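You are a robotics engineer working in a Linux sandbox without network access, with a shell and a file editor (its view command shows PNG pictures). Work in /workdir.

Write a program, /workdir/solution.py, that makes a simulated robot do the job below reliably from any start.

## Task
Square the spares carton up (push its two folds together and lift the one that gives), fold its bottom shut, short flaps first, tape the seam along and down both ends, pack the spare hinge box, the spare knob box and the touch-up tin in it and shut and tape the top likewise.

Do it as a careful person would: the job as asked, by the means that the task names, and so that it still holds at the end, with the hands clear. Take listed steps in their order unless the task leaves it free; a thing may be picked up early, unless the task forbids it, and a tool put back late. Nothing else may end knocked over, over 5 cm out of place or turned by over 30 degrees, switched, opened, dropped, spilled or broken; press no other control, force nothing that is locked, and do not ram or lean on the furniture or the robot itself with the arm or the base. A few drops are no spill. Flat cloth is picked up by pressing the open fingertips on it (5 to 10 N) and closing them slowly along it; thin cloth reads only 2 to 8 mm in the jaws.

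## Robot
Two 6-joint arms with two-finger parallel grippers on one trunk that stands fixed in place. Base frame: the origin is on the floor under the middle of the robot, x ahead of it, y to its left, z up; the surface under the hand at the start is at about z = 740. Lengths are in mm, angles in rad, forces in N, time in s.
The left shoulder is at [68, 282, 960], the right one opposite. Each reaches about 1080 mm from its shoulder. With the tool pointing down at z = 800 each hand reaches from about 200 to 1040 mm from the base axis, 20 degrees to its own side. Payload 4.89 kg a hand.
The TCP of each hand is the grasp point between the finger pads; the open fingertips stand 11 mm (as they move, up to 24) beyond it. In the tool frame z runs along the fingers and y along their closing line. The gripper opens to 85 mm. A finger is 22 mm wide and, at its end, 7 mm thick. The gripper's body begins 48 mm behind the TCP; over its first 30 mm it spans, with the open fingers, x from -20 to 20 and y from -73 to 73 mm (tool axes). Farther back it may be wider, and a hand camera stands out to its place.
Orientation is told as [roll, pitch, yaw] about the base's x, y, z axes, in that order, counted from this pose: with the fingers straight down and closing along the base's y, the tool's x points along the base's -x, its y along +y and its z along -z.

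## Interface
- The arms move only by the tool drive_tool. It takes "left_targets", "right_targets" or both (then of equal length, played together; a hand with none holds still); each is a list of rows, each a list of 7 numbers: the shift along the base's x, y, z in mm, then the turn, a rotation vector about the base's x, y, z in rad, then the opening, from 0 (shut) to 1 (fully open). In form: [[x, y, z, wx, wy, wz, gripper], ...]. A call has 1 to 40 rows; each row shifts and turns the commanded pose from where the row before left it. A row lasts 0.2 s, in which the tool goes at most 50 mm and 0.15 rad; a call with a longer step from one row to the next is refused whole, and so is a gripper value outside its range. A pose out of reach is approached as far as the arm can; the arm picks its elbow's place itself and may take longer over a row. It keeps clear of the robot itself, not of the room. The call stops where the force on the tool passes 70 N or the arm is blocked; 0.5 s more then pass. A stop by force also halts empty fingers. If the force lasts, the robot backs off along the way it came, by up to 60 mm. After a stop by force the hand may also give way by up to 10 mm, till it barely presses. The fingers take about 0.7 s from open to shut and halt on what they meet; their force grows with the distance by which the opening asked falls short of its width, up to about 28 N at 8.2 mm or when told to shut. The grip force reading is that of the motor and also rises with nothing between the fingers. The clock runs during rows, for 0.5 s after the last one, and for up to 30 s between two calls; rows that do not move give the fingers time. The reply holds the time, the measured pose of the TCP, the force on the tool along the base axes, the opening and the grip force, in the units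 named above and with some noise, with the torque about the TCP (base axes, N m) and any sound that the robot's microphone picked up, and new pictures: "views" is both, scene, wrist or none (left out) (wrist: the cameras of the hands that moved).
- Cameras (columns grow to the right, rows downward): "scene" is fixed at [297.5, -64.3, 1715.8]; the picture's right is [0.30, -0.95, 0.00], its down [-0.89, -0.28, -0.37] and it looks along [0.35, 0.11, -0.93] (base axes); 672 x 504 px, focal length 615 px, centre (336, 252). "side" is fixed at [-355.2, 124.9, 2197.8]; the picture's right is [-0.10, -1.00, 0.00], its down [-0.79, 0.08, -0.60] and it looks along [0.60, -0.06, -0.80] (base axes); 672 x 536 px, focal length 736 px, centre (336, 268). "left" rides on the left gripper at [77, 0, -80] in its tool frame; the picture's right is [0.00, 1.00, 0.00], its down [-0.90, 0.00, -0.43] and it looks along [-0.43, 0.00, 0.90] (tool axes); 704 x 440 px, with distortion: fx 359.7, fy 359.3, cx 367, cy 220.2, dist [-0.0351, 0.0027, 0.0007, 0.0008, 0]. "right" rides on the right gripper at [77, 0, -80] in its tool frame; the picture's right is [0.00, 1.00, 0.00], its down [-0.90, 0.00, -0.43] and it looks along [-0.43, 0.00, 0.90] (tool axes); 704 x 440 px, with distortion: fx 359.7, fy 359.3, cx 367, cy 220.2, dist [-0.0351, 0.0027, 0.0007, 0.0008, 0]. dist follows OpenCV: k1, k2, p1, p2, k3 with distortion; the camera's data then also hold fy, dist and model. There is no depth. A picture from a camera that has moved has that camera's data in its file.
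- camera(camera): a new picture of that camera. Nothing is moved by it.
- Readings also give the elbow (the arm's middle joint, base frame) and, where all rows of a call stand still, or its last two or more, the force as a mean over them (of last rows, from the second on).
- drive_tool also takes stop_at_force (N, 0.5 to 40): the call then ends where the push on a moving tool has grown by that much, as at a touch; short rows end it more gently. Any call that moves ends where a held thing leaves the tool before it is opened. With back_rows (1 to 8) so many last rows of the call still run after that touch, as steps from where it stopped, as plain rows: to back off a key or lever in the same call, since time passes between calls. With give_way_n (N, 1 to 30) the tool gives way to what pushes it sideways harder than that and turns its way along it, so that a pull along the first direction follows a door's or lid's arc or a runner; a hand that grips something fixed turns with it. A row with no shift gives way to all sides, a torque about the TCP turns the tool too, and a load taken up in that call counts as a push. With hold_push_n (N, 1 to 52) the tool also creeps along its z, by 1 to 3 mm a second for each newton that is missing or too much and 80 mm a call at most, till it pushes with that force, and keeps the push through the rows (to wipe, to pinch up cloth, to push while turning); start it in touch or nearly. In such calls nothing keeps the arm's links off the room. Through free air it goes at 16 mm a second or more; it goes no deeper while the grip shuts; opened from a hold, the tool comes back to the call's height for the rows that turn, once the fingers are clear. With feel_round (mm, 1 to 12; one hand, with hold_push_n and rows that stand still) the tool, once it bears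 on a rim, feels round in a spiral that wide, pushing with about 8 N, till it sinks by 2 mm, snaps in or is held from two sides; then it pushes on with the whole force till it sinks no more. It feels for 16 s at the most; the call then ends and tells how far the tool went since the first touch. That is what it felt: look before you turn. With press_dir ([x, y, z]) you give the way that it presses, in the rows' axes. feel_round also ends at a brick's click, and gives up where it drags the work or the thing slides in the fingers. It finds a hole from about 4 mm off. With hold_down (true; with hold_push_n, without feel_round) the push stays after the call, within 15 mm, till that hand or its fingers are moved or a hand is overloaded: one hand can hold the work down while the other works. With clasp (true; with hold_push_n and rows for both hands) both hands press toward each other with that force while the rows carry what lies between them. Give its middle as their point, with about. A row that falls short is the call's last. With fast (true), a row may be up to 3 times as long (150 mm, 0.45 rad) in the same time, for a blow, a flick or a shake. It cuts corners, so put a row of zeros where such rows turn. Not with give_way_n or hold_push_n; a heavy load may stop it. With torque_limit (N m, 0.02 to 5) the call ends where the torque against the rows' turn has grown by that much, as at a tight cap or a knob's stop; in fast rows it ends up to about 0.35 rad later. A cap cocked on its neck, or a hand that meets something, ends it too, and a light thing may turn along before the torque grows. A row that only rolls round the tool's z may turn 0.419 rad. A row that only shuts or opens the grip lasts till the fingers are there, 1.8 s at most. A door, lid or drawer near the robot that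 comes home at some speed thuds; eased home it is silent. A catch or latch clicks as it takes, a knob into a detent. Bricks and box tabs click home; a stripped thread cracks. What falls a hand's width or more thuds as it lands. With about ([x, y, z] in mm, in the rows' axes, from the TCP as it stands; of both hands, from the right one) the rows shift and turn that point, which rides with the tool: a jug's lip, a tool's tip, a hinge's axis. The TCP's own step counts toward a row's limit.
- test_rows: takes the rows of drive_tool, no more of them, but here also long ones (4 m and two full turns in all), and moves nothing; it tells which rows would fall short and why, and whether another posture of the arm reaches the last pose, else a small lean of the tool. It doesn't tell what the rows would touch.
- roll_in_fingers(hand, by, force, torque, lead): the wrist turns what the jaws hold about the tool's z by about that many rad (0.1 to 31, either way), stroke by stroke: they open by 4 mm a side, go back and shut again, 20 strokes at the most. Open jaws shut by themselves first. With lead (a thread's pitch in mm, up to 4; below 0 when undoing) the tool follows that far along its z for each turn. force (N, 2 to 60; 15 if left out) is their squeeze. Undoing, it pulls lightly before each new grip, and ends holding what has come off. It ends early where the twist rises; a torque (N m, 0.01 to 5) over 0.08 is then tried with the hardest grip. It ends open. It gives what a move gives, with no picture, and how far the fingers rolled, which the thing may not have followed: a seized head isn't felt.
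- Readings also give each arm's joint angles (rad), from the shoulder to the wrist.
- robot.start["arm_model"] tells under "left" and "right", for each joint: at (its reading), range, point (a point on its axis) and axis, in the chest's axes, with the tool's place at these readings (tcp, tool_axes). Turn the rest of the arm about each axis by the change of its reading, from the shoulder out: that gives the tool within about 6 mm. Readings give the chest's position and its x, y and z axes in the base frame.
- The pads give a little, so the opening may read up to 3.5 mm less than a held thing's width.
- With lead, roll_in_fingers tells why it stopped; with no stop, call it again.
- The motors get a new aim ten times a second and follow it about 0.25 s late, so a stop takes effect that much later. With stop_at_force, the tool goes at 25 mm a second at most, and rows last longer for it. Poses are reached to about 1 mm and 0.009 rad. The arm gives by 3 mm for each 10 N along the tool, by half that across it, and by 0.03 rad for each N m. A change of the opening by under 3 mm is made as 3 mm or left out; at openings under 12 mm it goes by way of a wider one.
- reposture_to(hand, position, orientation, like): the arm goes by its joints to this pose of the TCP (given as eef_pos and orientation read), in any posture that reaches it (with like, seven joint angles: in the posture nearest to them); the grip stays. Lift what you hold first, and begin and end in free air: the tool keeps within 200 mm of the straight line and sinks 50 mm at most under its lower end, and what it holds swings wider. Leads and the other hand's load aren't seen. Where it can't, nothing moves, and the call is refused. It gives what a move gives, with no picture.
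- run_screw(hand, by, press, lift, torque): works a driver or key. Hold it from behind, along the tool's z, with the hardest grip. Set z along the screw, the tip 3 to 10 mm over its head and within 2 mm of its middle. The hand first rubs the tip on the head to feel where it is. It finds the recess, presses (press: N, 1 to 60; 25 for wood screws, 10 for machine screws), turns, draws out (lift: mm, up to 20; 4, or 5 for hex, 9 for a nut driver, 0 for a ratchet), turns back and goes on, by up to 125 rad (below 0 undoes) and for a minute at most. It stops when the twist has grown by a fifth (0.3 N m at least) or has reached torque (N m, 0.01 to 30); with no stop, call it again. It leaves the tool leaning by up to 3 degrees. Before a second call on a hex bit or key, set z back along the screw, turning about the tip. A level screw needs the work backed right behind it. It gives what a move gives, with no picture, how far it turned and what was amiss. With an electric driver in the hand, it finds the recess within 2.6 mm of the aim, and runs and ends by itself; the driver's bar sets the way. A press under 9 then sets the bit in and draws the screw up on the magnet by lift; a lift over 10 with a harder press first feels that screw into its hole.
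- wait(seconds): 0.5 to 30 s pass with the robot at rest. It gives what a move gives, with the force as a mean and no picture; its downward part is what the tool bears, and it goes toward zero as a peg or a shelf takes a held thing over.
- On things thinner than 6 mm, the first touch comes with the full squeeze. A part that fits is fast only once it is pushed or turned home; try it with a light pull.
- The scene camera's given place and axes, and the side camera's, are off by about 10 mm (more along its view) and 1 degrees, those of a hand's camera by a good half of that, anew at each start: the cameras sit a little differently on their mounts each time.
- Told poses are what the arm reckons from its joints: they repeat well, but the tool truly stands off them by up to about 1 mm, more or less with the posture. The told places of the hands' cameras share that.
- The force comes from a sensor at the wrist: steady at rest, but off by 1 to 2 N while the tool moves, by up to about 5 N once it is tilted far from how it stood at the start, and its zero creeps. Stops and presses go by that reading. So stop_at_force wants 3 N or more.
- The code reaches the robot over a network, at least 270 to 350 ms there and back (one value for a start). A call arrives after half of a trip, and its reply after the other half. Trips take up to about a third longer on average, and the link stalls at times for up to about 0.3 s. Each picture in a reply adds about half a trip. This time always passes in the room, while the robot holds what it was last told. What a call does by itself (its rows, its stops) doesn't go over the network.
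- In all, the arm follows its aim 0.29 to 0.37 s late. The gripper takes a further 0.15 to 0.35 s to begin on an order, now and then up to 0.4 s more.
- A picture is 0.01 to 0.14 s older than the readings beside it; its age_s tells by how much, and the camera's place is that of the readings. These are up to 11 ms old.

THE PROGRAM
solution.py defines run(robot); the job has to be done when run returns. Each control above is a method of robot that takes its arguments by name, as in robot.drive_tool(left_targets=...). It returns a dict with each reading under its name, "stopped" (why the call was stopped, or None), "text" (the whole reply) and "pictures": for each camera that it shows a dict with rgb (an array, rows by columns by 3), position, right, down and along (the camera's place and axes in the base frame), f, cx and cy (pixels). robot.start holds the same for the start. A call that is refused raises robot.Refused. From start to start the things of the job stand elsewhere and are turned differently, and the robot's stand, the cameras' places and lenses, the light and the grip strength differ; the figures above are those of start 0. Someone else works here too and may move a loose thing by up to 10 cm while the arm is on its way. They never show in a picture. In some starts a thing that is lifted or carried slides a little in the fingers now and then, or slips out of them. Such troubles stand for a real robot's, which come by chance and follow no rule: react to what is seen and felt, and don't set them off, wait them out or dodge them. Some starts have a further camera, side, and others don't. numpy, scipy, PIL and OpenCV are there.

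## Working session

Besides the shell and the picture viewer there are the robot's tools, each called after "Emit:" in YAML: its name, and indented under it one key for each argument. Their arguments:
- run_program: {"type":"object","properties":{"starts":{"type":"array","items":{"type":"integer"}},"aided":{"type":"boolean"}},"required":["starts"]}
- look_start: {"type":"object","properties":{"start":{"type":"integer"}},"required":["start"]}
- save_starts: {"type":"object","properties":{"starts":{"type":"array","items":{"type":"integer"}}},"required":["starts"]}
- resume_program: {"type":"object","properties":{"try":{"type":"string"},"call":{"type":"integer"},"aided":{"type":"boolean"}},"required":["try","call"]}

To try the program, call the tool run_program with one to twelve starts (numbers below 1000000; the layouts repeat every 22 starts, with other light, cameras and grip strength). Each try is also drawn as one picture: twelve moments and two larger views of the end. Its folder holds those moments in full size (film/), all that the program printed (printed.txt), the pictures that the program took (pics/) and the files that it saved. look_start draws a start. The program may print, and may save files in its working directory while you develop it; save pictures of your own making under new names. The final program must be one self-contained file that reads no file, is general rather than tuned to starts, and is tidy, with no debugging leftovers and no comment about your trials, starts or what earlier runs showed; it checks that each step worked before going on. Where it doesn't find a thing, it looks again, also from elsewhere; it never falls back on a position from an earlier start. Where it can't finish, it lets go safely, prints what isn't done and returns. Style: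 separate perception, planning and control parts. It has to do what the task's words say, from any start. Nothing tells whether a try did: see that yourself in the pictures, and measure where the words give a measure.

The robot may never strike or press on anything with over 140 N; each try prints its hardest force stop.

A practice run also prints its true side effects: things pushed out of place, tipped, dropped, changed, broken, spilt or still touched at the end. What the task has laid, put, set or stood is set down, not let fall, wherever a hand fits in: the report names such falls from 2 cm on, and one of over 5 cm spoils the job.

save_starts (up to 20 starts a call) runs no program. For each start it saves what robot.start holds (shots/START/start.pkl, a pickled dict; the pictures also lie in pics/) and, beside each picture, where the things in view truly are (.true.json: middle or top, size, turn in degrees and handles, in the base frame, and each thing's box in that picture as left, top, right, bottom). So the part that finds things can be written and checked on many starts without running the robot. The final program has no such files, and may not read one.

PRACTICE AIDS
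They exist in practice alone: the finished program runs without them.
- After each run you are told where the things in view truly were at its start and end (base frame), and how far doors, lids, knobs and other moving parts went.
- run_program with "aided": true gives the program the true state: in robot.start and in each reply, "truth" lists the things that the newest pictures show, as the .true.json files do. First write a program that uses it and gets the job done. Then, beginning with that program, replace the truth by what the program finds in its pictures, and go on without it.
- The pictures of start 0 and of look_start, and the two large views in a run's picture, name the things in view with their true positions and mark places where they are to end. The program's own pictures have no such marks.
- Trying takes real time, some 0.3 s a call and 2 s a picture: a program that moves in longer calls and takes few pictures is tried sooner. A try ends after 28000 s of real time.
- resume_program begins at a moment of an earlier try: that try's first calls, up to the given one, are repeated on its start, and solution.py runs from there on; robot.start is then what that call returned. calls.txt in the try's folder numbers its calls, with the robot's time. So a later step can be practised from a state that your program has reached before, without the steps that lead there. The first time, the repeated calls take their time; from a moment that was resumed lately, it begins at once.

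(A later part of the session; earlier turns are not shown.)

View /workdir/v/a.png

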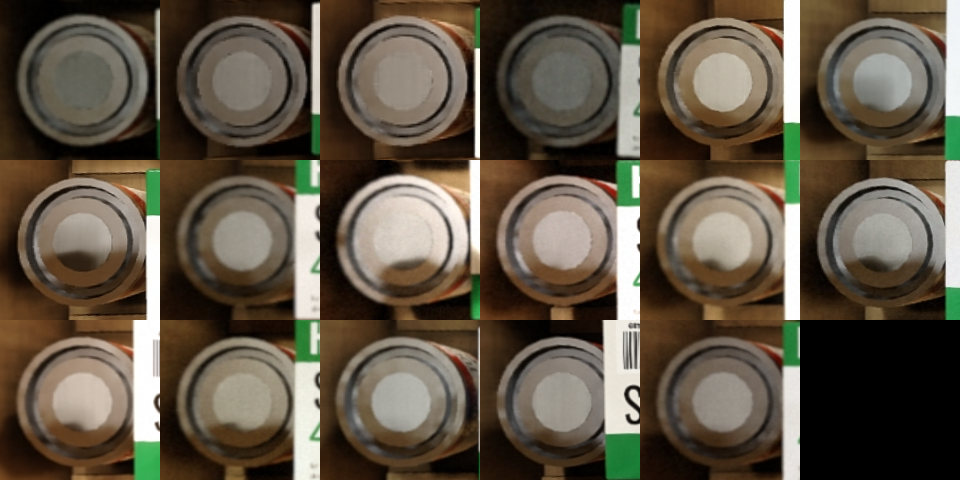

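```bash
cd /workdir && for k in "close touch" "close spare hinge" "close spare knob" "close tape" "close carton" "packed spare hinge" "packed spare knob" "survey touch" "survey spare" "survey tape" "survey carton"; do echo "$k: $(grep -h "$k" runs/04[1-9]_start*/out.txt | sed 's/.* s\(-\?[01]\.[0-9]*\).*/\1/' | sort -n | head -14 | tr '\n' ' ') n=$(grep -h "$k" runs/04[1-9]_start*/out.txt | wc -l)"; done; grep -h "  carton" runs/049_start*/out.txt | awk '{for(i=1;i<=NF;i++) if($i ~ /^s0/) print $i,$2}' | sort | head -12 | tr '\n' ' '; echo; grep -v "    roll" runs/049_start157/out.txt | sed -n '/STEP 7/,$p' | cut -c1-230
```

```text
close touch: 0.59 0.61 0.62 0.63 0.64 0.64 0.66 0.66 0.67 0.67 0.68 0.68 0.68 0.68  n=82
close spare hinge: 0.39 0.56 0.58 0.59 0.61 0.62 0.62 0.62 0.62 0.62 0.63 0.63 0.63 0.63  n=88
close spare knob: 0.19 0.36 0.59 0.59 0.59 0.60 0.60 0.61 0.62 0.62 0.62 0.63 0.63 0.63  n=91
close tape: 0.31 0.45 0.46 0.47 0.70 0.71 0.71 0.72 0.73 0.76 0.76 0.77 0.78 0.78  n=159
close carton: 0.54 0.55 0.56 0.57 0.61 0.62 0.62 0.62 0.62 0.62 0.62 0.63 0.63 0.63  n=62
packed spare hinge: 0.92 0.92 0.93 0.93 0.93 0.94 0.94 0.94 0.94 0.94 0.94 0.95 0.95 0.95  n=19
packed spare knob: 0.86 0.90 0.92 0.93 0.93 0.94 0.94 0.94 0.94 0.95 0.95 0.95 0.95 0.96  n=17
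survey touch: 0.29 0.31 0.48 0.55 0.55 0.56 0.57 0.58 0.58 0.60 0.60 0.62 0.63 0.65  n=33
survey spare: 0.54 0.59 0.62 0.62 0.65 0.68 0.69 0.69 0.71 0.72 0.73 0.73 0.76 0.77  n=66
survey tape: 0.08 0.62 0.70 0.70 0.70 0.71 0.71 0.73 0.73 0.74 0.74 0.75 0.75 0.75  n=33
survey carton: 0.32 0.39 0.39 0.41 0.41 0.41 0.41 0.42 0.43 0.43 0.43 0.43 0.44 0.44  n=33
s0.61 UPRIGHT_OPEN s0.62 UPRIGHT_OPEN s0.62 UPRIGHT_OPEN s0.62 UPRIGHT_OPEN s0.62 UPTURNED_OPEN s0.62 tube60 s0.63 UPRIGHT_OPEN s0.63 UPRIGHT_OPEN s0.64 UPRIGHT_OPEN s0.64 UPRIGHT_OPEN s0.64 UPRIGHT_OPEN s0.64 UPRIGHT_OPEN 
STEP 7 tape its bottom #170 t519 real778
  close tape gun [1011.5 -501.2] 55 s0.79 err [1.8 0.6] 0.2 z29 t0
  gun #175 |l F[ 0.6 -0.1 -0.2] w85.1 |r F[-2.1 -0.7 -0.1] w23.6 
  carton UPTURNED_FOLDED #178 [1.9 0.2] 0.4 s0.91 true [ -0.3 -87.  136. ] y0.1 t90 bbf=44 fbf=44 lbf=89 lw=90 rbf=90
  seam held -2.5 #182 |l F[ 1.   2.3 12.7] w69.2 |r F[-2.7 -0.6 -5.2] w23.6 
    in hand #184 (array([-3.,  2.]), np.float32(0.54)) [-1.4  0.1  0.1] -0 [-0.25, -0.24, -0.24] 23.6
    STOP #187 stopped in row 16 (right hand): the held thing left the tool; the commanded pose is now the measured one [ 533.4 -115.7  949.3] [ 781.3 -392.7 1022.2] 68.4 0.0 t586
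!! Trouble in the step 'tape its bottom': a held thing left the fingers.
  carton UPTURNED_SHUT #191 [-9.9  1.7] 1.9 s0.77 true [ -5.5 -85.7 136. ] y-0.9 t90 bbf=53 fbf=53 lbf=89 lw=88 rbf=89
  inspect tape gun #200 table [694.  106.5  50.4] up [0.37, -0.93, 0.01] yaw134 foot0 s0.29 err [-1.9  2.8  1.4] truetilt 90 yaw 134.0
  inspect tape gun #208 table [694.9 106.   50.7] up [0.37, -0.93, 0.02] yaw134 foot0 s0.45 err [-1.6  1.8  1.7] truetilt 90 yaw 134.0
  rescue tape gun grip [ 36.6 -28.   -2. ] z [-0.38, 0.92, 0.0] lean2 w54 to [820.  199.7  44.5] up [0.19, -0.46, 0.87] lean60
  rescue grip False 54.0 #211 |l F[0.6 0.  0.1] w85.1 |r F[-1.7 -1.3  0.9] w54.3 
  put True 2.5 #215 |l F[ 0.6 -0.1  0.2] w85.1 |r F[-2.8 -1.5 -4. ] w54.3 
  inspect tape gun #226 table [816.2 156.8  28.8] up [0.02, -0.03, 1.0] yaw-61 foot0 s0.44 err [-1.2  1.7 -0.2] truetilt 0 yaw -60.0
  carton UPTURNED_SHUT #229 [-0.7 -0.5] -0.8 s0.67 true [ -3.6 -85.3 136. ] y-0.1 t90 bbf=53 fbf=53 lbf=89 lw=88 rbf=89
    tape the right end [1 1 1 2 3 3 3 2]
    tape the top [53 11 14 22 33 31 31 34 33 29 21 42 31 33 29 38 15 19 18 18 21 12 18 18]
    tape the left end [2 0 0 0 0 1 1 0]
  close tape gun [ 979.1 -530.4] -60 s0.79 err [-1.  -0.5] -0.3 z29 t0
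  gun #234 |l F[ 1.1  0.1 -0.5] w85.1 |r F[ 0.9 -0.5 -0.5] w23.9 
  carton UPTURNED_SHUT #237 [0.6 0.8] 0.3 s0.78 true [ -4.7 -86.  136. ] y-0.4 t90 bbf=53 fbf=53 lbf=89 lw=88 rbf=89
  seam held -2.5 #241 |l F[ 2.8  3.1 13.4] w69.5 |r F[ 1.8  0.1 -4.9] w23.6 
    STOP #242 stopped in row 13 (right hand): the arm was blocked; the commanded pose is now the measured one [ 525.1 -107.2  943.7] [ 765.2 -399.3  854.2] 69.9 23.6 t760
!! Trouble in the step 'tape its bottom': stopped in row 13 (right hand): the arm was blocked; the commanded pose is now the measured one.
    in hand #244 (array([0. , 0.5]), np.float32(0.55)) [1.3 1.  0.6] 0 [0.28, 0.26, 0.05] 23.6
  no level way #244 |l F[ 1.1  2.9 -3.9] w68.0 |r F[ 1.3 -0.4 -5.4] w23.6 
  put True 0.8 #248 |l F[ 1.2  2.4 -3.8] w68.0 |r F[-3.  -1.6 -3.9] w23.6 
  close tape gun [1012.3 -498.4] 55 s0.84 err [1.5 0.7] -0.3 z29 t0
  carton UPTURNED_SHUT #254 [-82.2   1.3] -18.1 s0.64 true [  2.5 -86.6 136. ] y0.7 t90 bbf=53 fbf=53 lbf=90 lw=88 rbf=90
  carton UPTURNED_SHUT #257 [2.  0.7] 1.0 s0.73 true [ -0.9 -87.3 136. ] y-0.3 t90 bbf=53 fbf=53 lbf=90 lw=88 rbf=90
  clasp 3 #262 |l F[-9.3  3.1 -1.5] w68.4 |r F[ 6.2 -1.6 -2.1] w68.4 
  over #264 |l F[-7.3  1.  -1.9] w68.4 |r F[ 4.   0.9 -1.5] w68.4 
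  down True 134.5 #265 |l F[-3.1  2.4 -1.6] w68.0 |r F[-0.5 -0.9 -1.3] w68.4 
  carton UPTURNED_SHUT #270 [ 0. -1.] 0.0 s0.78 true [  1.1 -86.8 136. ] y0.1 t90 bbf=53 fbf=53 lbf=89 lw=90 rbf=90
    tape the right end [3 3 3 4 4 5 6 5]
    tape the top [44 16 11 16 29 30 34 35 34 24 27 21 25 34 44 35 19 20 19 20 22 13 18 20]
    tape the left end [0 0 1 0 0 1 0 0]
  close tape gun [1012.6 -496.6] 55 s0.81 err [3.1 1.4] -0.1 z29 t0
  gun #275 |l F[ 0.6  0.8 -0.2] w85.1 |r F[-2.1 -1.7  1.4] w23.6 
  carton UPTURNED_SHUT #278 [ 2.6 -0.1] 0.1 s0.82 true [ -1.6 -86.6 136. ] y0.0 t90 bbf=53 fbf=53 lbf=89 lw=90 rbf=90
  seam held -2.6 #282 |l F[ 1.1  2.  15.1] w69.9 |r F[-2.5 -1.5 -5.5] w23.6 
    in hand #284 (array([-4. ,  2.5]), np.float32(0.54)) [-2.5  0.5  1. ] 1 [-0.29, -0.19, -0.22] 23.6
    in hand #288 (array([-4. ,  0.5]), np.float32(0.44)) [-2.5  1.1  1.4] -1 [-0.1, -0.45, -0.41] 23.6
  top #315 |l F[ 1.3  2.8 14.7] w69.9 |r F[-2.1 -2.   1.1] w23.6 
    STOP #316 stopped in row 3 (left hand): the held thing left the tool; the commanded pose is now the measured one [ 533.9 -115.5  968. ] [ 702.4 -302.1 1091.2] 68.0 23.6 t951
  side held #322 |l F[-1.9 -1.1 10. ] w12.3 |r F[-3.1 -1.7 -4.9] w23.2 
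  cut -4 snap #363 |l F[ 0.5 -0.7 10. ] w12.3 |r F[-4.9 -2.3 -5.9] w23.2 
    STOP #367 stopped in row 26 (right hand): the held thing left the tool; the commanded pose is now the measured one [ 644.2  -82.7 1024.4] [ 783.2 -391.7 1058.8] 12.3 0.0 t1071
    HEARD #367 thud, thud
!! Trouble in the step 'tape its bottom': a held thing left the fingers.
  carton UPTURNED_SHUT #371 [-1.9  2.5] 0.5 s0.81 true [ -1.4 -87.1 136. ] y-0.5 t90 bbf=90 fbf=90 lbf=90 lw=90 rbf=90
  inspect tape gun #380 table [817.1 148.9  28.3] up [0.04, -0.05, 1.0] yaw-95 foot0 s0.57 err [-3.1  1.4 -0.7] truetilt 0 yaw -94.0
  inspect tape gun #388 table [818.4 150.1  28.8] up [0.01, -0.03, 1.0] yaw-94 foot0 s0.42 err [-1.3  1.3 -0.2] truetilt 0 yaw -94.0
  no rescue; flat None
  drag tape gun [23.  55.4  0. ]
  pressed -4.2 #394 |l F[1.1 0.5 0.4] w85.1 |r F[-0.1 -1.5  7.3] w17.3 
  dragged 4.2 #395 |l F[1.  0.6 0.5] w85.1 |r F[-1.8 -3.4  7. ] w17.3 
  inspect tape gun #404 table [840.5 202.1  29.1] up [0.01, -0.03, 1.0] yaw-100 foot0 s0.43 err [-1.2  1.2  0.1] truetilt 0 yaw -100.0
  no rescue; flat None
  drag tape gun None
  carton UPTURNED_SHUT #407 [-1.9 -0.4] -0.6 s0.75 true [  1.4 -86.7 136. ] y0.1 t90 bbf=90 fbf=90 lbf=90 lw=90 rbf=90
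    tape the right end [67 65 63 62 62 60 60 60]
    tape the top [72 67 69 72 68 66 66 66 68 61 53 45 33 25 27 28 26 24 23 23 29 38 66 62]
    tape the left end [57 54 53 50 51 50 50 52]
!! Trouble in the step 'tape its bottom': the tape gun is out of reach.
  carton UPTURNED_SHUT #411 [-0.5  0.2] 0.2 s0.76 true [  1.6 -86.9 136. ] y-0.1 t90 bbf=90 fbf=90 lbf=90 lw=90 rbf=90
    tape the right end [65 63 61 60 59 58 59 59]
    tape the top [70 65 66 67 65 65 64 64 63 57 49 38 27 23 25 25 23 21 21 21 27 37 65 61]
    tape the left end [56 54 53 52 52 49 51 51]
!! Trouble in the step 'tape its bottom': the tape gun is out of reach.
  carton UPTURNED_SHUT #415 [-0.7  0.6] -0.1 s0.75 true [  2.6 -87.5 136. ] y0.0 t90 bbf=90 fbf=90 lbf=90 lw=90 rbf=90
    tape the right end [65 63 61 60 60 59 59 59]
    tape the top [66 64 67 69 66 65 64 64 63 55 47 36 25 22 25 24 22 21 20 28 34 38 64 52]
    tape the left end [55 53 53 51 50 50 51 50]
!! Trouble in the step 'tape its bottom': the tape gun is out of reach.
  carton UPTURNED_SHUT #419 [ 1.3 -0.9] -0.0 s0.75 true [  1.3 -86.5 136. ] y0.0 t90 bbf=90 fbf=90 lbf=90 lw=90 rbf=90
    tape the right end [65 62 61 60 59 58 59 58]
    tape the top [74 65 66 68 65 65 63 64 64 58 49 38 27 23 24 24 22 21 21 20 26 32 63 65]
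    tape the left end [55 53 52 52 50 50 52 52]
!! Trouble in the step 'tape its bottom': the tape gun is out of reach.
```

```bash
cd /workdir && grep -v "    roll" runs/049_start161/out.txt | sed -n '/STEP 14/,$p' | cut -c1-230
```

```text
STEP 14 tape its top #396 t1113 real1416
  close tape gun [1016.  -360.9] 55 s0.82 err [ 1.2 -1.6] 0.6 z29 t0
  gun #401 |l F[-0.8 -0.1  0.3] w84.8 |r F[ 0.2  1.2 -1.4] w23.5 
  carton UPRIGHT_FOLDED #404 [-0.7 -0.7] -0.4 s0.89 true [-1.2 87.6 52. ] y0.1 t90 btf=43 fbf=90 ftf=42 lbf=90 ltf=88 lw=89 rtf=89
  seam held 0.3 #409 |l F[ 0.1  0.5 18.1] w69.5 |r F[ 0.9  1.5 -6.8] w23.5 
    in hand #411 (array([-3. ,  1.5]), np.float32(0.55)) [-1.3  1.6  0.2] -0 [-0.21, 0.14, 0.2] 23.5
    STOP #412 stopped in row 35 (right hand): the held thing left the tool; the commanded pose is now the measured one [552.3 -16.3 864.6] [ 844.5 -243.4  984.5] 69.3 0.0 t1172
!! Trouble in the step 'tape its top': a held thing left the fingers.
  carton UPRIGHT_SHUT #416 [-4.5 -0.2] 0.5 s0.84 true [ 0.5 87.5 52. ] y-0.4 t90 bbf=90 btf=53 fbf=90 ftf=53 lbf=90 ltf=88 lw=89 rtf=89
  inspect tape gun #425 table [805.2 180.4  41.3] up [0.09, 1.0, -0.0] yaw-66 foot0 s0.45 err [ 1.7 -1.2 -4.7] truetilt 90 yaw -66.0
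  inspect tape gun #433 table [805.2 181.   42.4] up [0.1, 1.0, -0.02] yaw-66 foot0 s0.45 err [ 2.3 -0.8 -3.6] truetilt 90 yaw -66.0
  rescue tape gun grip [36.6 48.  -2. ] z [0.38, -0.92, 0.0] lean28 w54 to [819.7 212.   43.2] up [0.05, 0.5, 0.87] lean64
  rescue grip False 54.0 #436 |l F[-1.8 -0.8  0.6] w84.8 |r F[ 1.5 -1.   0.6] w58.0 
!! Trouble in the step 'tape its top': a fallen thing is not between the fingers.
  carton UPRIGHT_SHUT #441 [1.1 0.4] -0.4 s0.83 true [-1.3 87.1 52. ] y0.0 t90 bbf=90 btf=53 fbf=90 ftf=53 lbf=90 ltf=88 lw=89 rtf=89
  inspect tape gun #450 table [806.6 183.3  42.5] up [0.1, 1.0, -0.01] yaw-65 foot0 s0.45 err [ 1.8 -1.2 -3.5] truetilt 90 yaw -65.0
  rescue tape gun grip [36.6 48.  -2. ] z [0.38, -0.92, 0.0] lean28 w54 to [819.7 212.   43.3] up [0.05, 0.5, 0.87] lean64
  rescue grip False 54.0 #453 |l F[-1.8 -0.4  0.3] w84.8 |r F[ 3.4 -0.8  2. ] w57.1 
  put True 1.6 #457 |l F[-2.1 -1.1  0.7] w84.8 |r F[ 3.3  1.7 -5.6] w57.1 
  inspect tape gun #468 table [810.7 207.   28.8] up [0.01, -0.01, 1.0] yaw63 foot0 s0.35 err [ 2.5 -1.4 -0.2] truetilt 0 yaw 63.0
  carton UPRIGHT_SHUT #471 [0.7 0.5] 0.5 s0.77 true [-1.3 86.6 52. ] y-0.5 t90 bbf=90 btf=53 fbf=90 ftf=53 lbf=90 ltf=88 lw=89 rbf=90 rtf=89
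    tape the right end [2 2 2 3 2 3 2 2]
    tape the top [62  7 23 27 27 42 33 29 26 52 49 77 59 36 26 25 26 27 22 16 15 13 16 51]
    tape the left end [3 2 3 2 5 1 1 0]
  close tape gun [1003.4 -357.9] 63 s0.83 err [ 1.2 -2.1] 0.2 z29 t0
  gun #476 |l F[-1.5 -0.4 -0.5] w84.8 |r F[-0.4  0.7 -0.8] w23.1 
  carton UPRIGHT_SHUT #479 [-0.5 -0.5] -0.4 s0.82 true [-1.4 87.2 52. ] y-0.1 t90 btf=53 fbf=90 ftf=53 lbf=90 ltf=88 lw=89 rtf=89
  seam held 0.1 #484 |l F[-0.5 -2.  17.8] w69.5 |r F[ 0.4  0.9 -6.3] w23.1 
    in hand #486 (array([-2.,  1.]), np.float32(0.57)) [-1.8  1.5  0.2] -1 [-0.22, 0.09, 0.12] 23.1
    in hand #490 (array([-4. ,  1.5]), np.float32(0.55)) [-0.7  0.6  0.6] -1 [0.07, -0.08, 0.05] 23.1
  top #515 |l F[-1.5 -0.2 18.3] w69.5 |r F[0.6 0.7 0.2] w23.1 
    STOP #516 stopped in row 3 (left hand): the held thing left the tool; the commanded pose is now the measured one [549.8 -12.8 884. ] [ 748.8 -168.1 1007. ] 68.0 23.1 t1474
  side held #523 |l F[-5.4 -1.5 16.6] w12.8 |r F[-0.7  0.4 -5.8] w23.1 
  cut -1 snap #553 |l F[-3.7 -1.3 16. ] w12.4 |r F[-4.5  2.1 -7. ] w23.1 
    in hand #558 (array([-2.,  1.]), np.float32(0.55)) [-0.6 -0.6  0.3] -1 [0.16, 0.09, 0.02] 23.1
  put True 40.0 #563 |l F[-2.4 -0.5  0.6] w12.4 |r F[ 0.6  1.2 -2.8] w22.5 
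  close tape gun [1057.4 -314.9] 51 s0.76 err [ 1.6 -1.8] 0.3 z29 t0
!! Trouble in the step 'tape its top': the tape gun does not lie at its place.
  carton UPRIGHT_SHUT #571 [0.4 0.6] 0.4 s0.76 true [-1.1 86.5 52. ] y-0.5 t90 bbf=90 btf=90 fbf=90 ftf=90 lbf=90 ltf=90 lw=89 rtf=90
    tape the right end [73 69 67 67 67 66 66 65]
    tape the top [100  86  82  78  73  73  72  71  68  70  71  72  73  74  71  69  64  62  62  63  67  66  70  56]
    tape the left end [57 66 61 66 62 66 64 60]
  close tape gun [1057.5 -314.9] 51 s0.82 err [ 1.6 -1.9] 0.4 z29 t0
  gun #576 |l F[-1.4 -0.8 -0.3] w85.3 |r F[-0.7  1.1 -1.8] w23.1 
    in hand #578 (array([-1.,  1.]), np.float32(0.53)) [-0.   0.2  0.7] -0 [-0.23, 0.04, 0.05] 23.1
  put True 0.3 #581 |l F[-1.  -0.7 -0.2] w85.3 |r F[ 0.2  1.7 -4.1] w23.1 
  close tape gun [1014.9 -362.4] 55 s0.85 err [ 0.8 -1.7] 0.3 z29 t0
STEP 15 take the hands clear #584 t1649 real1950
```

```bash
cd /workdir && sed -n '1,330p' src/c_planning.py
```

```text
# ======================================================================================
# Planning: kinematics and clearance
# ======================================================================================

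JOINT_RANGE = np.array([[-2.967, 2.967], [-1.658, 1.955], [0.035, 2.862],
                        [-1.152, 4.765], [0.05, 2.967], [-3.054, 3.054]])
RIGHT_BASE = np.array([60.0, -420.0, 960.0])  # the left arm is the right one's mirror image
MIRROR = np.diag([1.0, -1.0, 1.0])
UPPER_ARM, FOREARM, WRIST_LINK, TOOL_LENGTH = 425.0, 392.0, 100.0, 242.0
SIDE_STEPS = (138.0, -131.0, 127.0)  # sideways offsets at the shoulder, elbow and wrist
FLANGE = np.array([[-1.0, 0, 0], [0, 0, 1], [0, 1, 0]])


def _about_x(a):
    c, s = math.cos(a), math.sin(a)
    return np.array([[1, 0, 0], [0, c, -s], [0, s, c]])


def _about_y(a):
    c, s = math.cos(a), math.sin(a)
    return np.array([[c, 0, s], [0, 1, 0], [-s, 0, c]])


def _about_z(a):
    c, s = math.cos(a), math.sin(a)
    return np.array([[c, -s, 0], [s, c, 0], [0, 0, 1]])


def arm_points(hand, q):
    """The corners of the arm's chain from its base to the TCP, and the tool's axes."""
    plane = _about_z(q[0])
    upper = plane @ _about_y(q[1])
    fore = upper @ _about_y(q[2])
    wrist = fore @ _about_y(-q[3])
    R = wrist @ _about_x(-q[4]) @ _about_y(q[5]) @ FLANGE
    side = plane[:, 1]
    points = np.cumsum([RIGHT_BASE, side * SIDE_STEPS[0], upper[:, 2] * UPPER_ARM, side * SIDE_STEPS[1],
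                        fore[:, 2] * FOREARM, side * SIDE_STEPS[2], wrist[:, 0] * WRIST_LINK,
                        R[:, 2] * TOOL_LENGTH], axis=0)
    return (points @ MIRROR, MIRROR @ R @ MIRROR) if hand == "left" else (points, R)


def joints_for(hand, pose):
    """The six joint angles that reach a pose with the elbow up, or None."""
    p, R = (MIRROR @ pose.p, MIRROR @ pose.R @ MIRROR) if hand == "left" else pose[:2]
    wrist = p - R[:, 2] * TOOL_LENGTH - RIGHT_BASE
    radius, side = math.hypot(wrist[0], wrist[1]), sum(SIDE_STEPS)
    if radius <= side:
        return None
    q0 = math.atan2(wrist[1], wrist[0]) - math.asin(side / radius)
    wrist, M = _about_z(-q0) @ wrist, _about_z(-q0) @ R @ FLANGE.T
    q4 = math.acos(np.clip(M[1, 1], -1, 1))
    pitch, q5 = math.atan2(-M[0, 1], -M[2, 1]), math.atan2(-M[1, 0], M[1, 2])
    x, z = wrist[0] - WRIST_LINK * math.cos(pitch), wrist[2] + WRIST_LINK * math.sin(pitch)
    bend = (x * x + z * z - UPPER_ARM ** 2 - FOREARM ** 2) / (2 * UPPER_ARM * FOREARM)
    if abs(bend) > 1:
        return None
    q2 = math.acos(bend)
    q1 = math.atan2(x, z) - math.atan2(FOREARM * math.sin(q2), UPPER_ARM + FOREARM * bend)
    middle = JOINT_RANGE[3].mean()
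    return np.array([q0, q1, q2, middle + wrap(q1 + q2 - pitch - middle), q4, q5])


def joint_margin(q):
    """How far the nearest joint is from the end of its range."""
    if q is None:
        return -1.0
    return float(min((q - JOINT_RANGE[:, 0]).min(), (JOINT_RANGE[:, 1] - q).min()))


def reaches(hand, *poses, margin=0.15):
    return all(joint_margin(joints_for(hand, pose)) >= margin for pose in poses)


def balls(a, b, radius, count):
    """A row of spheres (x, y, z, radius) from one point to another."""
    return np.column_stack([np.linspace(a, b, count), np.full(count, float(radius))])


def hand_balls(g):
    """Spheres round the gripper and its camera, in the tool's frame."""
    finger, link = 42.5 * g + 4, 39 + 11 * g
    return np.vstack([balls((0, 0, -255), (0, 0, -115), 43, 5),
                      balls((0, -link, -58), (0, link, -58), 23, 4),
                      balls((-38, 0, -100), (80, 0, -100), 26, 4),
                      balls((0, finger, -25), (0, finger, 4), 12, 3),
                      balls((0, -finger, -25), (0, -finger, 4), 12, 3)])


def arm_balls(hand, q, g, load=None):
    """Spheres round an arm from its upper arm on; a load's spheres are given in the tool's frame."""
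    points, R = arm_points(hand, q)
    tool = hand_balls(g) if load is None else np.vstack([hand_balls(g), load])
    tool[:, :3] = points[-1] + tool[:, :3] @ R.T
    return np.vstack([balls(points[1], points[2], 58, 9), balls(points[2], points[3], 60, 3),
                      balls(points[3], points[4], 44, 10), balls(points[4], points[5], 49, 4),
                      balls(points[5], points[6], 48, 3), tool])


TRUNK = np.vstack([balls((0, 0, 900), (20, 0, 1450), 50, 10), balls((60, -80, 1480), (60, 80, 1480), 75, 4),
                   balls((60, -330, 850), (60, 330, 850), 55, 12)])


def balls_gap(a, b):
    return float((np.linalg.norm(a[:, None, :3] - b[None, :, :3], axis=2) - a[:, None, 3] - b[None, :, 3]).min())


def leaflet_blocks(site, spare):
    """The leaflet's two leaves, with so many mm to spare along the table and across it."""
    _, spread, height = LEAFLET
    half = np.array([LEAFLET[0] + spare[0], spare[1], math.hypot(spread, height) / 2])
    return {name: Block(site.at(0, side * spread / 2, height / 2), site.R @ _about_x(side * math.atan2(spread, height)), half)
            for name, side in (("leaflet's front", -1), ("leaflet's back", 1))}


def furniture(table):
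    """The room that the leaflet may take up, the rack behind it and the cabinet, placed from the table's near corner."""
    return leaflet_blocks(table.shifted(440, 456), (50, 21)) | {
        "rack": Block.on(table, (-20, 850, 0), (900, 1300, 260)),
        "bin": Block.on(table, (300, 600, 0), (900, 850, 200)),
        "cabinet": Block.on(table, (-800, 415, -740), (-105, 1300, 160))}


def table_block(table):
    return Block.on(table, (0, 0, -30), (1500, 1500, 0))


def thing_block(thing, pose):
    across = 2.3 if thing is TIN else 2
    return Block(pose.p, pose.R, np.array([thing.length / across, thing.width / across, thing.height / 2]))


def carton_block(site, form):
    corners = carton_panels(form).reshape(-1, 3)
    return Block.on(site, corners.min(axis=0), corners.max(axis=0))


def carton_boards(site, form):
    """A thin block for each of the carton's walls and flaps."""
    boards = []
    for panel in site.world(carton_panels(form)):
        a, b = panel[1] - panel[0], panel[3] - panel[0]
        R = axes(np.cross(a, b), a)
        boards.append(Block(panel.mean(axis=0), R, np.array([np.linalg.norm(a), np.linalg.norm(b), BOARD]) / 2))
    return boards


def thing_balls(thing, pose):
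    """Spheres round a thing whose middle has this pose."""
    if thing is GUN:
        spheres = np.vstack([balls((-140, -16.5, 0), (-30, -16.5, 0), 18, 5), balls(ROLL, ROLL, 58, 1),
                             balls((60, -30, -15), (135, -40, -15), 18, 4)])
    else:
        spheres = balls(-X * (thing.length / 2 - 26), X * (thing.length / 2 - 26), 28, 3)
    return np.column_stack([pose.p + spheres[:, :3] @ pose.R.T, spheres[:, 3]])


def clearance(joints, openings, blocks, loads=None, moving=HANDS):
    """The smallest gap from the arms to each other, and from the moving ones to the trunk and the blocks.

    A joint near the end of its range counts as a small gap, too.
    """
    arms = {hand: arm_balls(hand, q, openings[hand], (loads or {}).get(hand)) for hand, q in joints.items() if q is not None}
    gaps = [balls_gap(*arms.values())] if len(arms) == 2 else []
    for hand in joints.keys() & moving:
        gaps.append(150 * joint_margin(joints[hand]))
        if hand in arms:
            gaps += [block.gap(arms[hand]) for block in blocks] + [balls_gap(arms[hand][9:], TRUNK)]
    return min(gaps)


def pose_clearance(poses, blocks, loads=None):
    return clearance({hand: joints_for(hand, pose) for hand, pose in poses.items()},
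                     {hand: 1.0 if pose.g is None else pose.g for hand, pose in poses.items()}, blocks, loads)


def first_free(hand, poses, blocks):
    """The first of the poses that leaves the arm enough room."""
    for pose in poses:
        if pose_clearance({hand: pose}, blocks) >= 15:
            return pose
    raise Trouble(f"no room for the {hand} arm")


def rest_pose(hand):
    """Out of the way, high at the robot's side."""
    side = 1 if hand == "left" else -1
    return Pose(np.array([430.0, side * 520.0, 1170.0]), TOOL_DOWN)


def way_out(hand, pose, blocks, loads):
    """A hand's pose, raised as far as is needed for the hand and its load to be out of the blocks."""
    if pose_clearance({hand: pose}, blocks, loads) > -10:
        return pose
    higher = (pose.moved(Z * height) for height in range(20, 240, 20))
    return next((free for free in higher if pose_clearance({hand: free}, blocks, loads) >= 5), pose)


def plan_travel(start, goal, openings, blocks, loads):
    """Poses for both hands that lead through free air, by the joints, to the goal poses.

    start holds both hands' poses, goal those of the hands that are to move.
    """
    def raised(poses, height):
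        lifted = {hand: poses[hand].moved(Z * height) for hand in goal}
        return {hand: pose if reaches(hand, pose) else poses[hand] for hand, pose in lifted.items()}

    if not all(reaches(hand, pose, margin=0.03) for hand, pose in goal.items()):
        raise Trouble("a pose is out of reach")
    rest = {hand: rest_pose(hand) for hand in goal}
    low, high = sorted((start, goal), key=lambda poses: sum(poses[hand].p[2] for hand in goal))
    options = [[], [raised(low, 80)], [raised(high, 80)], [raised(start, 80), raised(goal, 80)],
               [raised(start, 180), raised(goal, 180)], [rest], [raised(start, 100), rest, raised(goal, 100)]]
    options += [[{hand: rest[hand]}, {other: goal[other]}] for hand in goal for other in goal if other != hand]
    options += [[{other: goal[other]}] for other in goal if len(goal) == 2]

    def sweep(vias):
        now, states = {hand: joints_for(hand, start[hand]) for hand in HANDS}, []
        for via in [*vias, goal]:
            then = {**now, **{hand: joints_for(hand, pose) for hand, pose in via.items()}}
            if any(q is None for q in [*now.values(), *then.values()]):
                return []
            count = 1 + int(max(np.abs(then[hand] - now[hand]).max() for hand in HANDS) / 0.12)
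            states += [{hand: now[hand] + (then[hand] - now[hand]) * k / count for hand in HANDS}
                       for k in range(1, count + 1)]
            now = then
        return states

    ends = min(clearance({hand: joints_for(hand, poses[hand]) for hand in HANDS}, openings, blocks, loads, goal)
               for poses in (start, {**start, **goal}))
    best_gap, best = -5.0 + min(ends, 0.0), None
    for vias in options:
        states = sweep(vias)
        gap = min((clearance(state, openings, blocks, loads, goal) for state in states), default=-math.inf)
        if gap > best_gap:
            best_gap, best = gap, states
        if best_gap >= min(8.0 if loads.keys() & goal else 25.0, ends - 2.0):
            break
    if best is None:
        raise Trouble("no free way for the arms")
    path = [{hand: arm_points(hand, state[hand]) for hand in goal} for state in best[:-1]]
    return [{hand: Pose(points[-1], R, goal[hand].g) for hand, (points, R) in step.items()} for step in path] + [goal]


def plan_carry(hand, poses, goal, blocks, loads):
    """Poses that take a held thing to the goal straight, as low as there is room and tipping it no more than needed.

    poses holds where both hands are. The result is None if there is no such way.
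    """
    start, whole = poses[hand], goal.R @ poses[hand].R.T
    tip = turn_between(np.eye(3), turn_onto(whole[2], Z))
    spin = turn_between(turn_by(tip), whole)[2]
    now, openings = {hand: joints_for(hand, poses[hand]) for hand in HANDS}, {hand: poses[hand].g for hand in HANDS}

    def gap(q):
        return clearance(now | {hand: q}, openings, blocks, loads, [hand])

    needed = min(8.0, *(gap(joints_for(hand, pose)) - 2 for pose in (start, goal)))
    for rise, angle in itertools.product((None, 0, 40, 120, 200), (spin, spin - math.copysign(2 * math.pi, spin))):
        a, b = (pose.p if rise is None else np.array([*pose.p[:2], max(start.p[2], goal.p[2]) + rise])
                for pose in (start, goal))
        count = 2 + int(max(np.linalg.norm(b - a) / 28, math.hypot(angle, np.linalg.norm(tip)) / 0.12))
        path = [Pose(a + (b - a) * t, turn(Z, angle * t) @ turn_by(tip * t) @ start.R) for t in np.linspace(0, 1, count)]
        joints = [joints_for(hand, pose) for pose in (start, *path, goal)]
        if all(q is not None and gap(q) >= needed for q in joints) and np.abs(np.diff(joints[1:-1], axis=0)).max() < 0.5:
            return [{hand: pose} for pose in (*path, goal)]
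    return None


# ======================================================================================
# Planning: where the hands go in each step
# ======================================================================================

ENDS = (("left", -1.0), ("right", 1.0))  # which hand works at which end of the carton
SIDES = (("left", 1.0), ("right", -1.0))  # ... and at which of its long sides


def tip_length(g):
    """How far the fingertips stand beyond the TCP at an opening."""
    return float(np.interp(g, [0.2, 0.4, 0.6, 0.8, 1.0], [24, 23, 21, 17, 11]))


def tips_on(point, normal, R, g):
    """The pose in which the fingertips' leading edge touches a surface at this point."""
    edge = 11 * np.clip(-6 * (normal @ R[:, 0]), -1, 1)
    return Pose(point - R[:, 2] * tip_length(g) - R[:, 0] * edge, R, g)


def leaning(out, lean):
    """Fingers down, with the wrist leaning outward and the camera on the outer side."""
    return axes(-Z * math.cos(lean) - out * math.sin(lean), out)


def fold_poses(flat, gap=0.0, height=0.0, right_lean=rad(1)):
    """The fingers' flanks beside the two folds of the flat carton."""
    reach = {"left": LENGTH / 2, "right": LENGTH / 2 + WIDTH - 10 * math.tan(right_lean - rad(1))}
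    poses = {}
    for hand, sign in ENDS:
        R = leaning(flat.e1 * sign, right_lean if hand == "right" else rad(1))
        tip = flat.at(sign * (reach[hand] + gap), 0, 2 + height)
        poses[hand] = Pose(tip - R[:, 2] * 23 + R[:, 0] * 11, R, 0.4)
    return poses


def opening_poses(site, angle, squeeze=0.0, ease=0.0):
    """The right hand behind the rising fold and the left at the other, with the end walls at this many degrees."""
    flat = fold_poses(site)
    fold = site.at(LENGTH / 2 + WIDTH * math.cos(rad(angle)), 0, 4 + WIDTH * math.sin(rad(angle)))
    R = turn(site.e2, -rad(np.interp(angle, [25, 90, 150], [0, 42, 55]))) @ flat["right"].R
    aside, overlap = np.interp(angle, [6, 45], [11.5, 14]), np.interp(angle, [6, 45], [14, 10])
    right = Pose(fold + R[:, 0] * (aside - squeeze) - R[:, 2] * (overlap + ease), R, 0.4)
    tilt = turn(site.e2, -rad(np.interp(angle, [30, 100], [0, 30])))
    heel = -Z * 23 - site.e1 * 11
    left = Pose(flat["left"].p + heel - tilt @ heel + site.e1 * squeeze, tilt @ flat["left"].R, 0.4)
    return {"left": left, "right": right}


CLASP_LEAN = rad(32)
CLASP_SWING = (rad(52), rad(-38))  # where a quarter turn of the hands begins and ends
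CARRY_SWING = rad(18)


def clasp_poses(site, height, swing, gaps=(0.0, 0.0), back=0.0):
    """Both hands' fingertips on the middles of the end walls; swing leans them toward the robot."""
    up, poses = turn(site.e1, swing) @ Z, {}
    for (hand, sign), gap in zip(ENDS, gaps):
        out = site.e1 * sign
        R = axes(-up * math.cos(CLASP_LEAN) - out * math.sin(CLASP_LEAN), out)
        poses[hand] = tips_on(site.at(sign * (LENGTH / 2 + BOARD + gap), 0, height), out, R, 0.8).backed(back)
    return poses
```

```bash
cd /workdir && sed -n '/^def end_view_poses/,$p' src/c_planning.py
```

```text
def end_view_poses(hand, site, form, higher=0.0):
    """Poses that look at the hand's end of the opened carton from outside and above."""
    sign = dict(ENDS)[hand]
    end, top = (carton_panels(form)[..., 0] * sign).max(), form.top + higher
    for out, up in ((150, 170), (115, 200), (70, 230)):
        for aside in (0, 50, -50, 100, -100):
            yield look_pose(site.at(sign * (end + out), aside, top + up), site.at(sign * end, 0, form.top - 30),
                            -site.e2 * sign)


AHEAD = Site((300, 0), rad(-45))  # round here the search for the table's corner begins
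LOOKOUTS = {"left": ((170, 190), (430, 170), (90, 560)), "right": ((800, 200),)}  # places on the table


def calibration_poses(hand, table):
    """Views of the leaflet from all sides, with the wrist rolled this way and that."""
    spots = {"left": [(110, 150, 320, 90), (200, 90, 400, 30), (290, 20, 290, 0), (410, 40, 300, -60), (300, 170, 400, -90)],
             "right": [(660, 100, 320, -45), (470, 170, 420, -90), (450, 10, 290, 0), (270, 110, 340, 30), (360, 70, 400, 90)]}
    target = table.at(420, 380, 110)
    for *place, roll in spots[hand]:
        eye = table.at(*place)
        yield look_pose(eye, target, turn(target - eye, rad(roll)) @ -table.e1)


def _turning_gaps(site, blocks):
    first, last = CLASP_SWING
    yield pose_clearance(fold_poses(site, 12), blocks)
    yield pose_clearance(clasp_poses(site, HALF_WIDE, first, (15, 85), 30), blocks)
    for height, swing in ((HALF_OPEN, first), (HALF_OPEN, last), (HALF_SHUT, last), (HALF_OPEN, CARRY_SWING)):
        yield pose_clearance(clasp_poses(site, height, swing, (15, 15), 50), blocks)
        yield pose_clearance(clasp_poses(site, height, swing), blocks)


def _taping_gaps(site, blocks):
    loads, wall = {"right": GUN_LOAD}, LENGTH / 2 + BOARD + ROLLER_RADIUS
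    for middle in (HALF_OPEN, HALF_SHUT):
        top = middle + HALF_SHUT
        for along, height in ((-wall, top + 12), (-wall, top - TAPE_LEG)):
            yield 15 + pose_clearance({"left": side_hold_pose(site, middle),
                                       "right": taping_pose(site, along, height, TILT_LAST)}, blocks, loads)
        yield pose_clearance({"left": seam_hold_pose(site, middle),
                              "right": taping_pose(site, wall + 25, top - TAPE_LEG, TILT_FIRST)}, blocks, loads)
        yield pose_clearance(clasp_poses(site, middle, CARRY_SWING, (15, 15), 50), blocks)
        yield pose_clearance(short_flap_poses(site, middle, 0, 15), blocks)
        yield pose_clearance(long_flap_poses(site, middle, 0, 15), blocks)


def choose_site(table, gaps, yaws):
    """The place near the table's front edge that leaves the arms the most room in the given poses."""
    blocks, least, best = furniture(table).values(), math.inf, None
    for along in range(180, 460, 20):
        for yaw in yaws:
            site = table.shifted(along, 140, rad(yaw))
            crowding = sum(math.exp(-gap / 8) for gap in gaps(site, blocks))
            if crowding < least:
                least, best = crowding, site
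    if min(gaps(best, blocks)) < 0:
        raise Trouble("no room to work on the table")
    return best


def choose_sites(table):
    """Where the carton is squared and turned over, and where it is folded, packed and taped."""
    return choose_site(table, _turning_gaps, (-20, -27, -34)), choose_site(table, _taping_gaps, (0, 4, 8, -4))



# ======================================================================================
# Planning: setting a fallen thing right
# ======================================================================================

TIGHT = -4.0  # the spheres round a hand are this much larger than the hand
BACK_OFF = {"left": 55.0, "right": 80.0}


class Rescue(NamedTuple):
    """The hand's poses on its way to a fallen thing, the thing's width there, and the hand's pose to let it go."""
    way_in: list
    width: float
    release: Pose


def pinches(thing):
    """Where a thing can be gripped, from its middle: the point, the closing line and the width there."""
    if thing is GUN:
        for along, aside in itertools.product((0, -30), (0, -6, 6)):
            yield HANDLE + X * along + Z * aside, Y, HANDLE_WIDTH
        for k in range(12):
            yield ROLL + turn(Z, k * math.pi / 6) @ X * 38 - Z * 2, Z, ROLL_HEIGHT
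    elif thing is TIN:
        for k in range(12):
            yield from ((Z * height, turn(Z, k * math.pi / 12) @ X, thing.width) for height in (10, -10))
            yield turn(Z, k * math.pi / 6) @ X * 14, Z, thing.height
    else:
        for along, aside in itertools.product(np.array([0, -1, 1]) * (thing.length / 2 - 18), (-1, 1)):
            yield X * along + Z * aside * 8, Y, thing.width
            yield X * along + Y * aside * 15, Z, thing.height


@functools.cache
def grips(thing):
    """The hand's poses on a thing, from its middle, in which only the fingers touch it; each with its width there."""
    skin, found = np.column_stack([SKINS[thing][::3], np.zeros(len(SKINS[thing][::3]))]), []
    for (point, line, width), angle, side in itertools.product(pinches(thing), np.arange(32) * math.pi / 16, (-1, 1)):
        along = turn(line, angle) @ (X if abs(line[2]) > 0.5 else Z)
        grip = Pose(point, axes(along, np.cross(line * side, along)), (width + (26 if thing is GUN else 13)) / 85)
        body = hand_balls(grip.g)[:-6]
        if balls_gap(np.column_stack([grip.p + body[:, :3] @ grip.R.T, body[:, 3]]), skin) >= TIGHT:
            found.append((grip, width))
    return found


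def clears_table(pose):
    """Whether the hand's body and fingertips are clear of the table, also as the fingers close."""
    up, body = pose.R[2], hand_balls(pose.g)[:-6]
    tips = np.abs(up[:2]) @ (11, 42.5 * pose.g + 7) - up[2] * tip_length(pose.g - 0.15)
    return up[2] < 0.3 and pose.p[2] - TABLE_Z > max(tips + 0.5, (body[:, 3] - body[:, :3] @ up).max() + TIGHT)


def room_at(hand, pose, blocks):
    """The room that the arm has in a pose low over the table, and on its way back from there."""
    backed = pose.backed(BACK_OFF[hand])
    if not (clears_table(pose) and reaches(hand, pose, backed, backed.moved(Z * 60))):
        return -math.inf
    if arm_points(hand, joints_for(hand, pose))[0][:-1, 2].min() < TABLE_Z + 60:
        return -math.inf
    return min(pose_clearance({hand: pose}, blocks), pose_clearance({hand: backed}, blocks))


def can_take(thing, site, blocks):
    """Whether a thing that lies flat at this site can be taken in the usual way."""
    if thing is not GUN:
        return choose_grasp(thing, site, blocks, rest_pose("left"))[1] >= 0
    grasp = gun_grasp_pose(site).opened(GUN_OPENING)
    return can_grasp(grasp) and room_at("right", grasp, blocks) >= 0


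def ways_up(thing, up):
    """The ways up, in its own frame, in which to set down a thing that now has this way up; the best first.

    A thing that is let go with a little of the turn still to come tips the rest by itself. Where it
    cannot be laid flat at once, it is stood on its end first. Last, it may just be moved.
    """
    tipping = [turn(np.cross(Z, up), rad(short)) @ Z for short in (15, 30, 43)] if -0.7 < up[2] < 0.5 else []
    return [Z, *tipping, *([GUN_STANDING] if thing is GUN else [X, -X]), up]


def spare_spots(thing, table, near, blocks):
    """Free places on the table for a thing, the nearest to a site first."""
    if thing is GUN:
        spots = [near] + [Site(table.at(along, back), near.yaw) for along in range(560, 841, 70) for back in (150, 210)]
        radius = 65
    else:
        spots = [Site(table.at(along, back), near.yaw) for along in range(90, 600, 40) for back in range(90, 700, 40)]
        radius = thing.length / 2 + 40
    free = [spot for spot in spots if all(block.gap(balls(*[spot.at(0, 0, 8)] * 2, radius, 1)) > 0 for block in blocks)]
    return sorted(free, key=near.distance)[:12]


def rescue_ways_in(thing, pose, blocks, boards):
    """Ways for the hand from free air to a grip on a fallen thing, the best first: the poses, the grip and the width.

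    In boards, the carton is a set of walls; in blocks it is solid.
    """
    hand, ways = thing.hand, []
    for grip, width in grips(thing):
        grasp = pose.then(grip)
        room = room_at(hand, grasp, boards)
        if room < TIGHT:
            continue
        for height in (40, 100, 160, 220):
            above = grasp.backed(BACK_OFF[hand]).moved(Z * height)
            room = min(room, *(pose_clearance({hand: way}, boards) for way in (above, grasp.moved(Z * height))))
            if room < TIGHT or pose_clearance({hand: above}, blocks) >= 10:
                break
        if width == HANDLE_WIDTH:
            strain = 20 * abs(math.asin(grip.R[0, 2]) - GUN_SLANT) + 0.2 * np.linalg.norm(grip.p - HANDLE)
        else:
            strain = 5 * angle_between(grasp.R[:, 2], -Z) + 0.1 * np.linalg.norm(grip.p) + 0.3 * (pose.p[2] - grasp.p[2])
        if room >= TIGHT:
            ways.append((strain - min(room, 8), [above, grasp.backed(BACK_OFF[hand]), grasp], grip, width))
    return [way[1:] for way in sorted(ways, key=lambda way: way[0])]


def set_downs(thing, level, ways, spots, blocks):
    """The poses, a level one turned and shifted to the spots, in which one of these ways' grips can set a thing down."""
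    for spot, yaw in itertools.product(spots, (0, 3, -3, 6, 1, -1, 2, -2, 4, -4, 5, -5)):
        rest = Pose(spot.origin * (1, 1, 0), turn(Z, spot.yaw + yaw * math.pi / 6)).then(level)
        if ways and all(block.gap(thing_balls(thing, rest)) >= 5 for block in blocks):
            fitting = (way for way in ways if room_at(thing.hand, rest.then(way[1]), blocks) >= 0)
            yield from ((rest, way) for way in itertools.islice(fitting, 1))


def plan_rescue(thing, pose, spots, blocks, boards, moves):
    """The first of at most so many moves that set a fallen thing right at one of the spots; or None."""
    ways = rescue_ways_in(thing, pose, blocks, boards)
    for up in ways_up(thing, pose.R[2]):
        upright, level = up[2] > 0.7, turn_onto(up, Z)
        level = Pose(Z * (TABLE_Z + under_middle(thing, level)), level)
        fitting = [way for way in ways if (upright or moves > 1) and clears_table(level.then(way[1]))][:24]
        for rest, (way_in, grip, width) in itertools.islice(set_downs(thing, level, fitting, spots, blocks),
                                                            None if upright else 36 // moves ** 2):
            if (can_take(thing, site_under(rest), blocks) if upright
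                    else plan_rescue(thing, rest, spots[:3], blocks, boards, moves - 1)):
                return Rescue(way_in, width, rest.then(grip))
    return None



def plan_drag(thing, pose, table, blocks, boards):
    """The hand's poses to press on a cramped thing and slide it to where it has more room: above, first, last; or None."""
    hand, skin = thing.hand, pose.p + SKINS[thing] @ pose.R.T
    walls = [board for board in boards if board.middle[2] + np.abs(board.R[2]) @ board.half > skin[:, 2].min() + 8]
    ways = [turn(Z, k * math.pi / 8) @ table.e1 for k in range(16)]

    def room(shift):
        spheres = thing_balls(thing, pose.moved(shift))
        return min(40, table.local(spheres[:, :3])[:, :2].min() - 25, *(wall.gap(spheres) for wall in walls))

    def presses(shift):
        point = pose.p + unit(shift) * 8
        top = skin[np.linalg.norm((skin - point)[:, :2], axis=1) < 16, 2].max()
        for lean, out in itertools.product(np.radians([0, 12, 24]), ways):
            yield tips_on(np.array([*point[:2], top]), Z, leaning(out, lean), 0.2)

    cramped = room(0 * X)
    shifts = [way * length for way in ways for length in (15, 25, 40, 60, 90, 130)
              if room(way * length) > cramped + 8 and min(room(way * part) for part in range(5, length, 10)) > min(cramped, 3) - 2]
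    for shift in sorted(shifts, key=lambda shift: 0.05 * np.linalg.norm(shift) - room(shift))[:8]:
        for first in presses(shift):
            rise = next((rise for rise in (50, 120, 190) if pose_clearance({hand: first.moved(Z * rise)}, blocks) >= 10), 220)
            if all(pose_clearance({hand: first.moved(step + Z * height)}, boards) >= 0
                   for step in (0 * X, shift) for height in (0, rise / 2, rise)):
                return first.moved(Z * rise), first, first.moved(shift)
    return None
```

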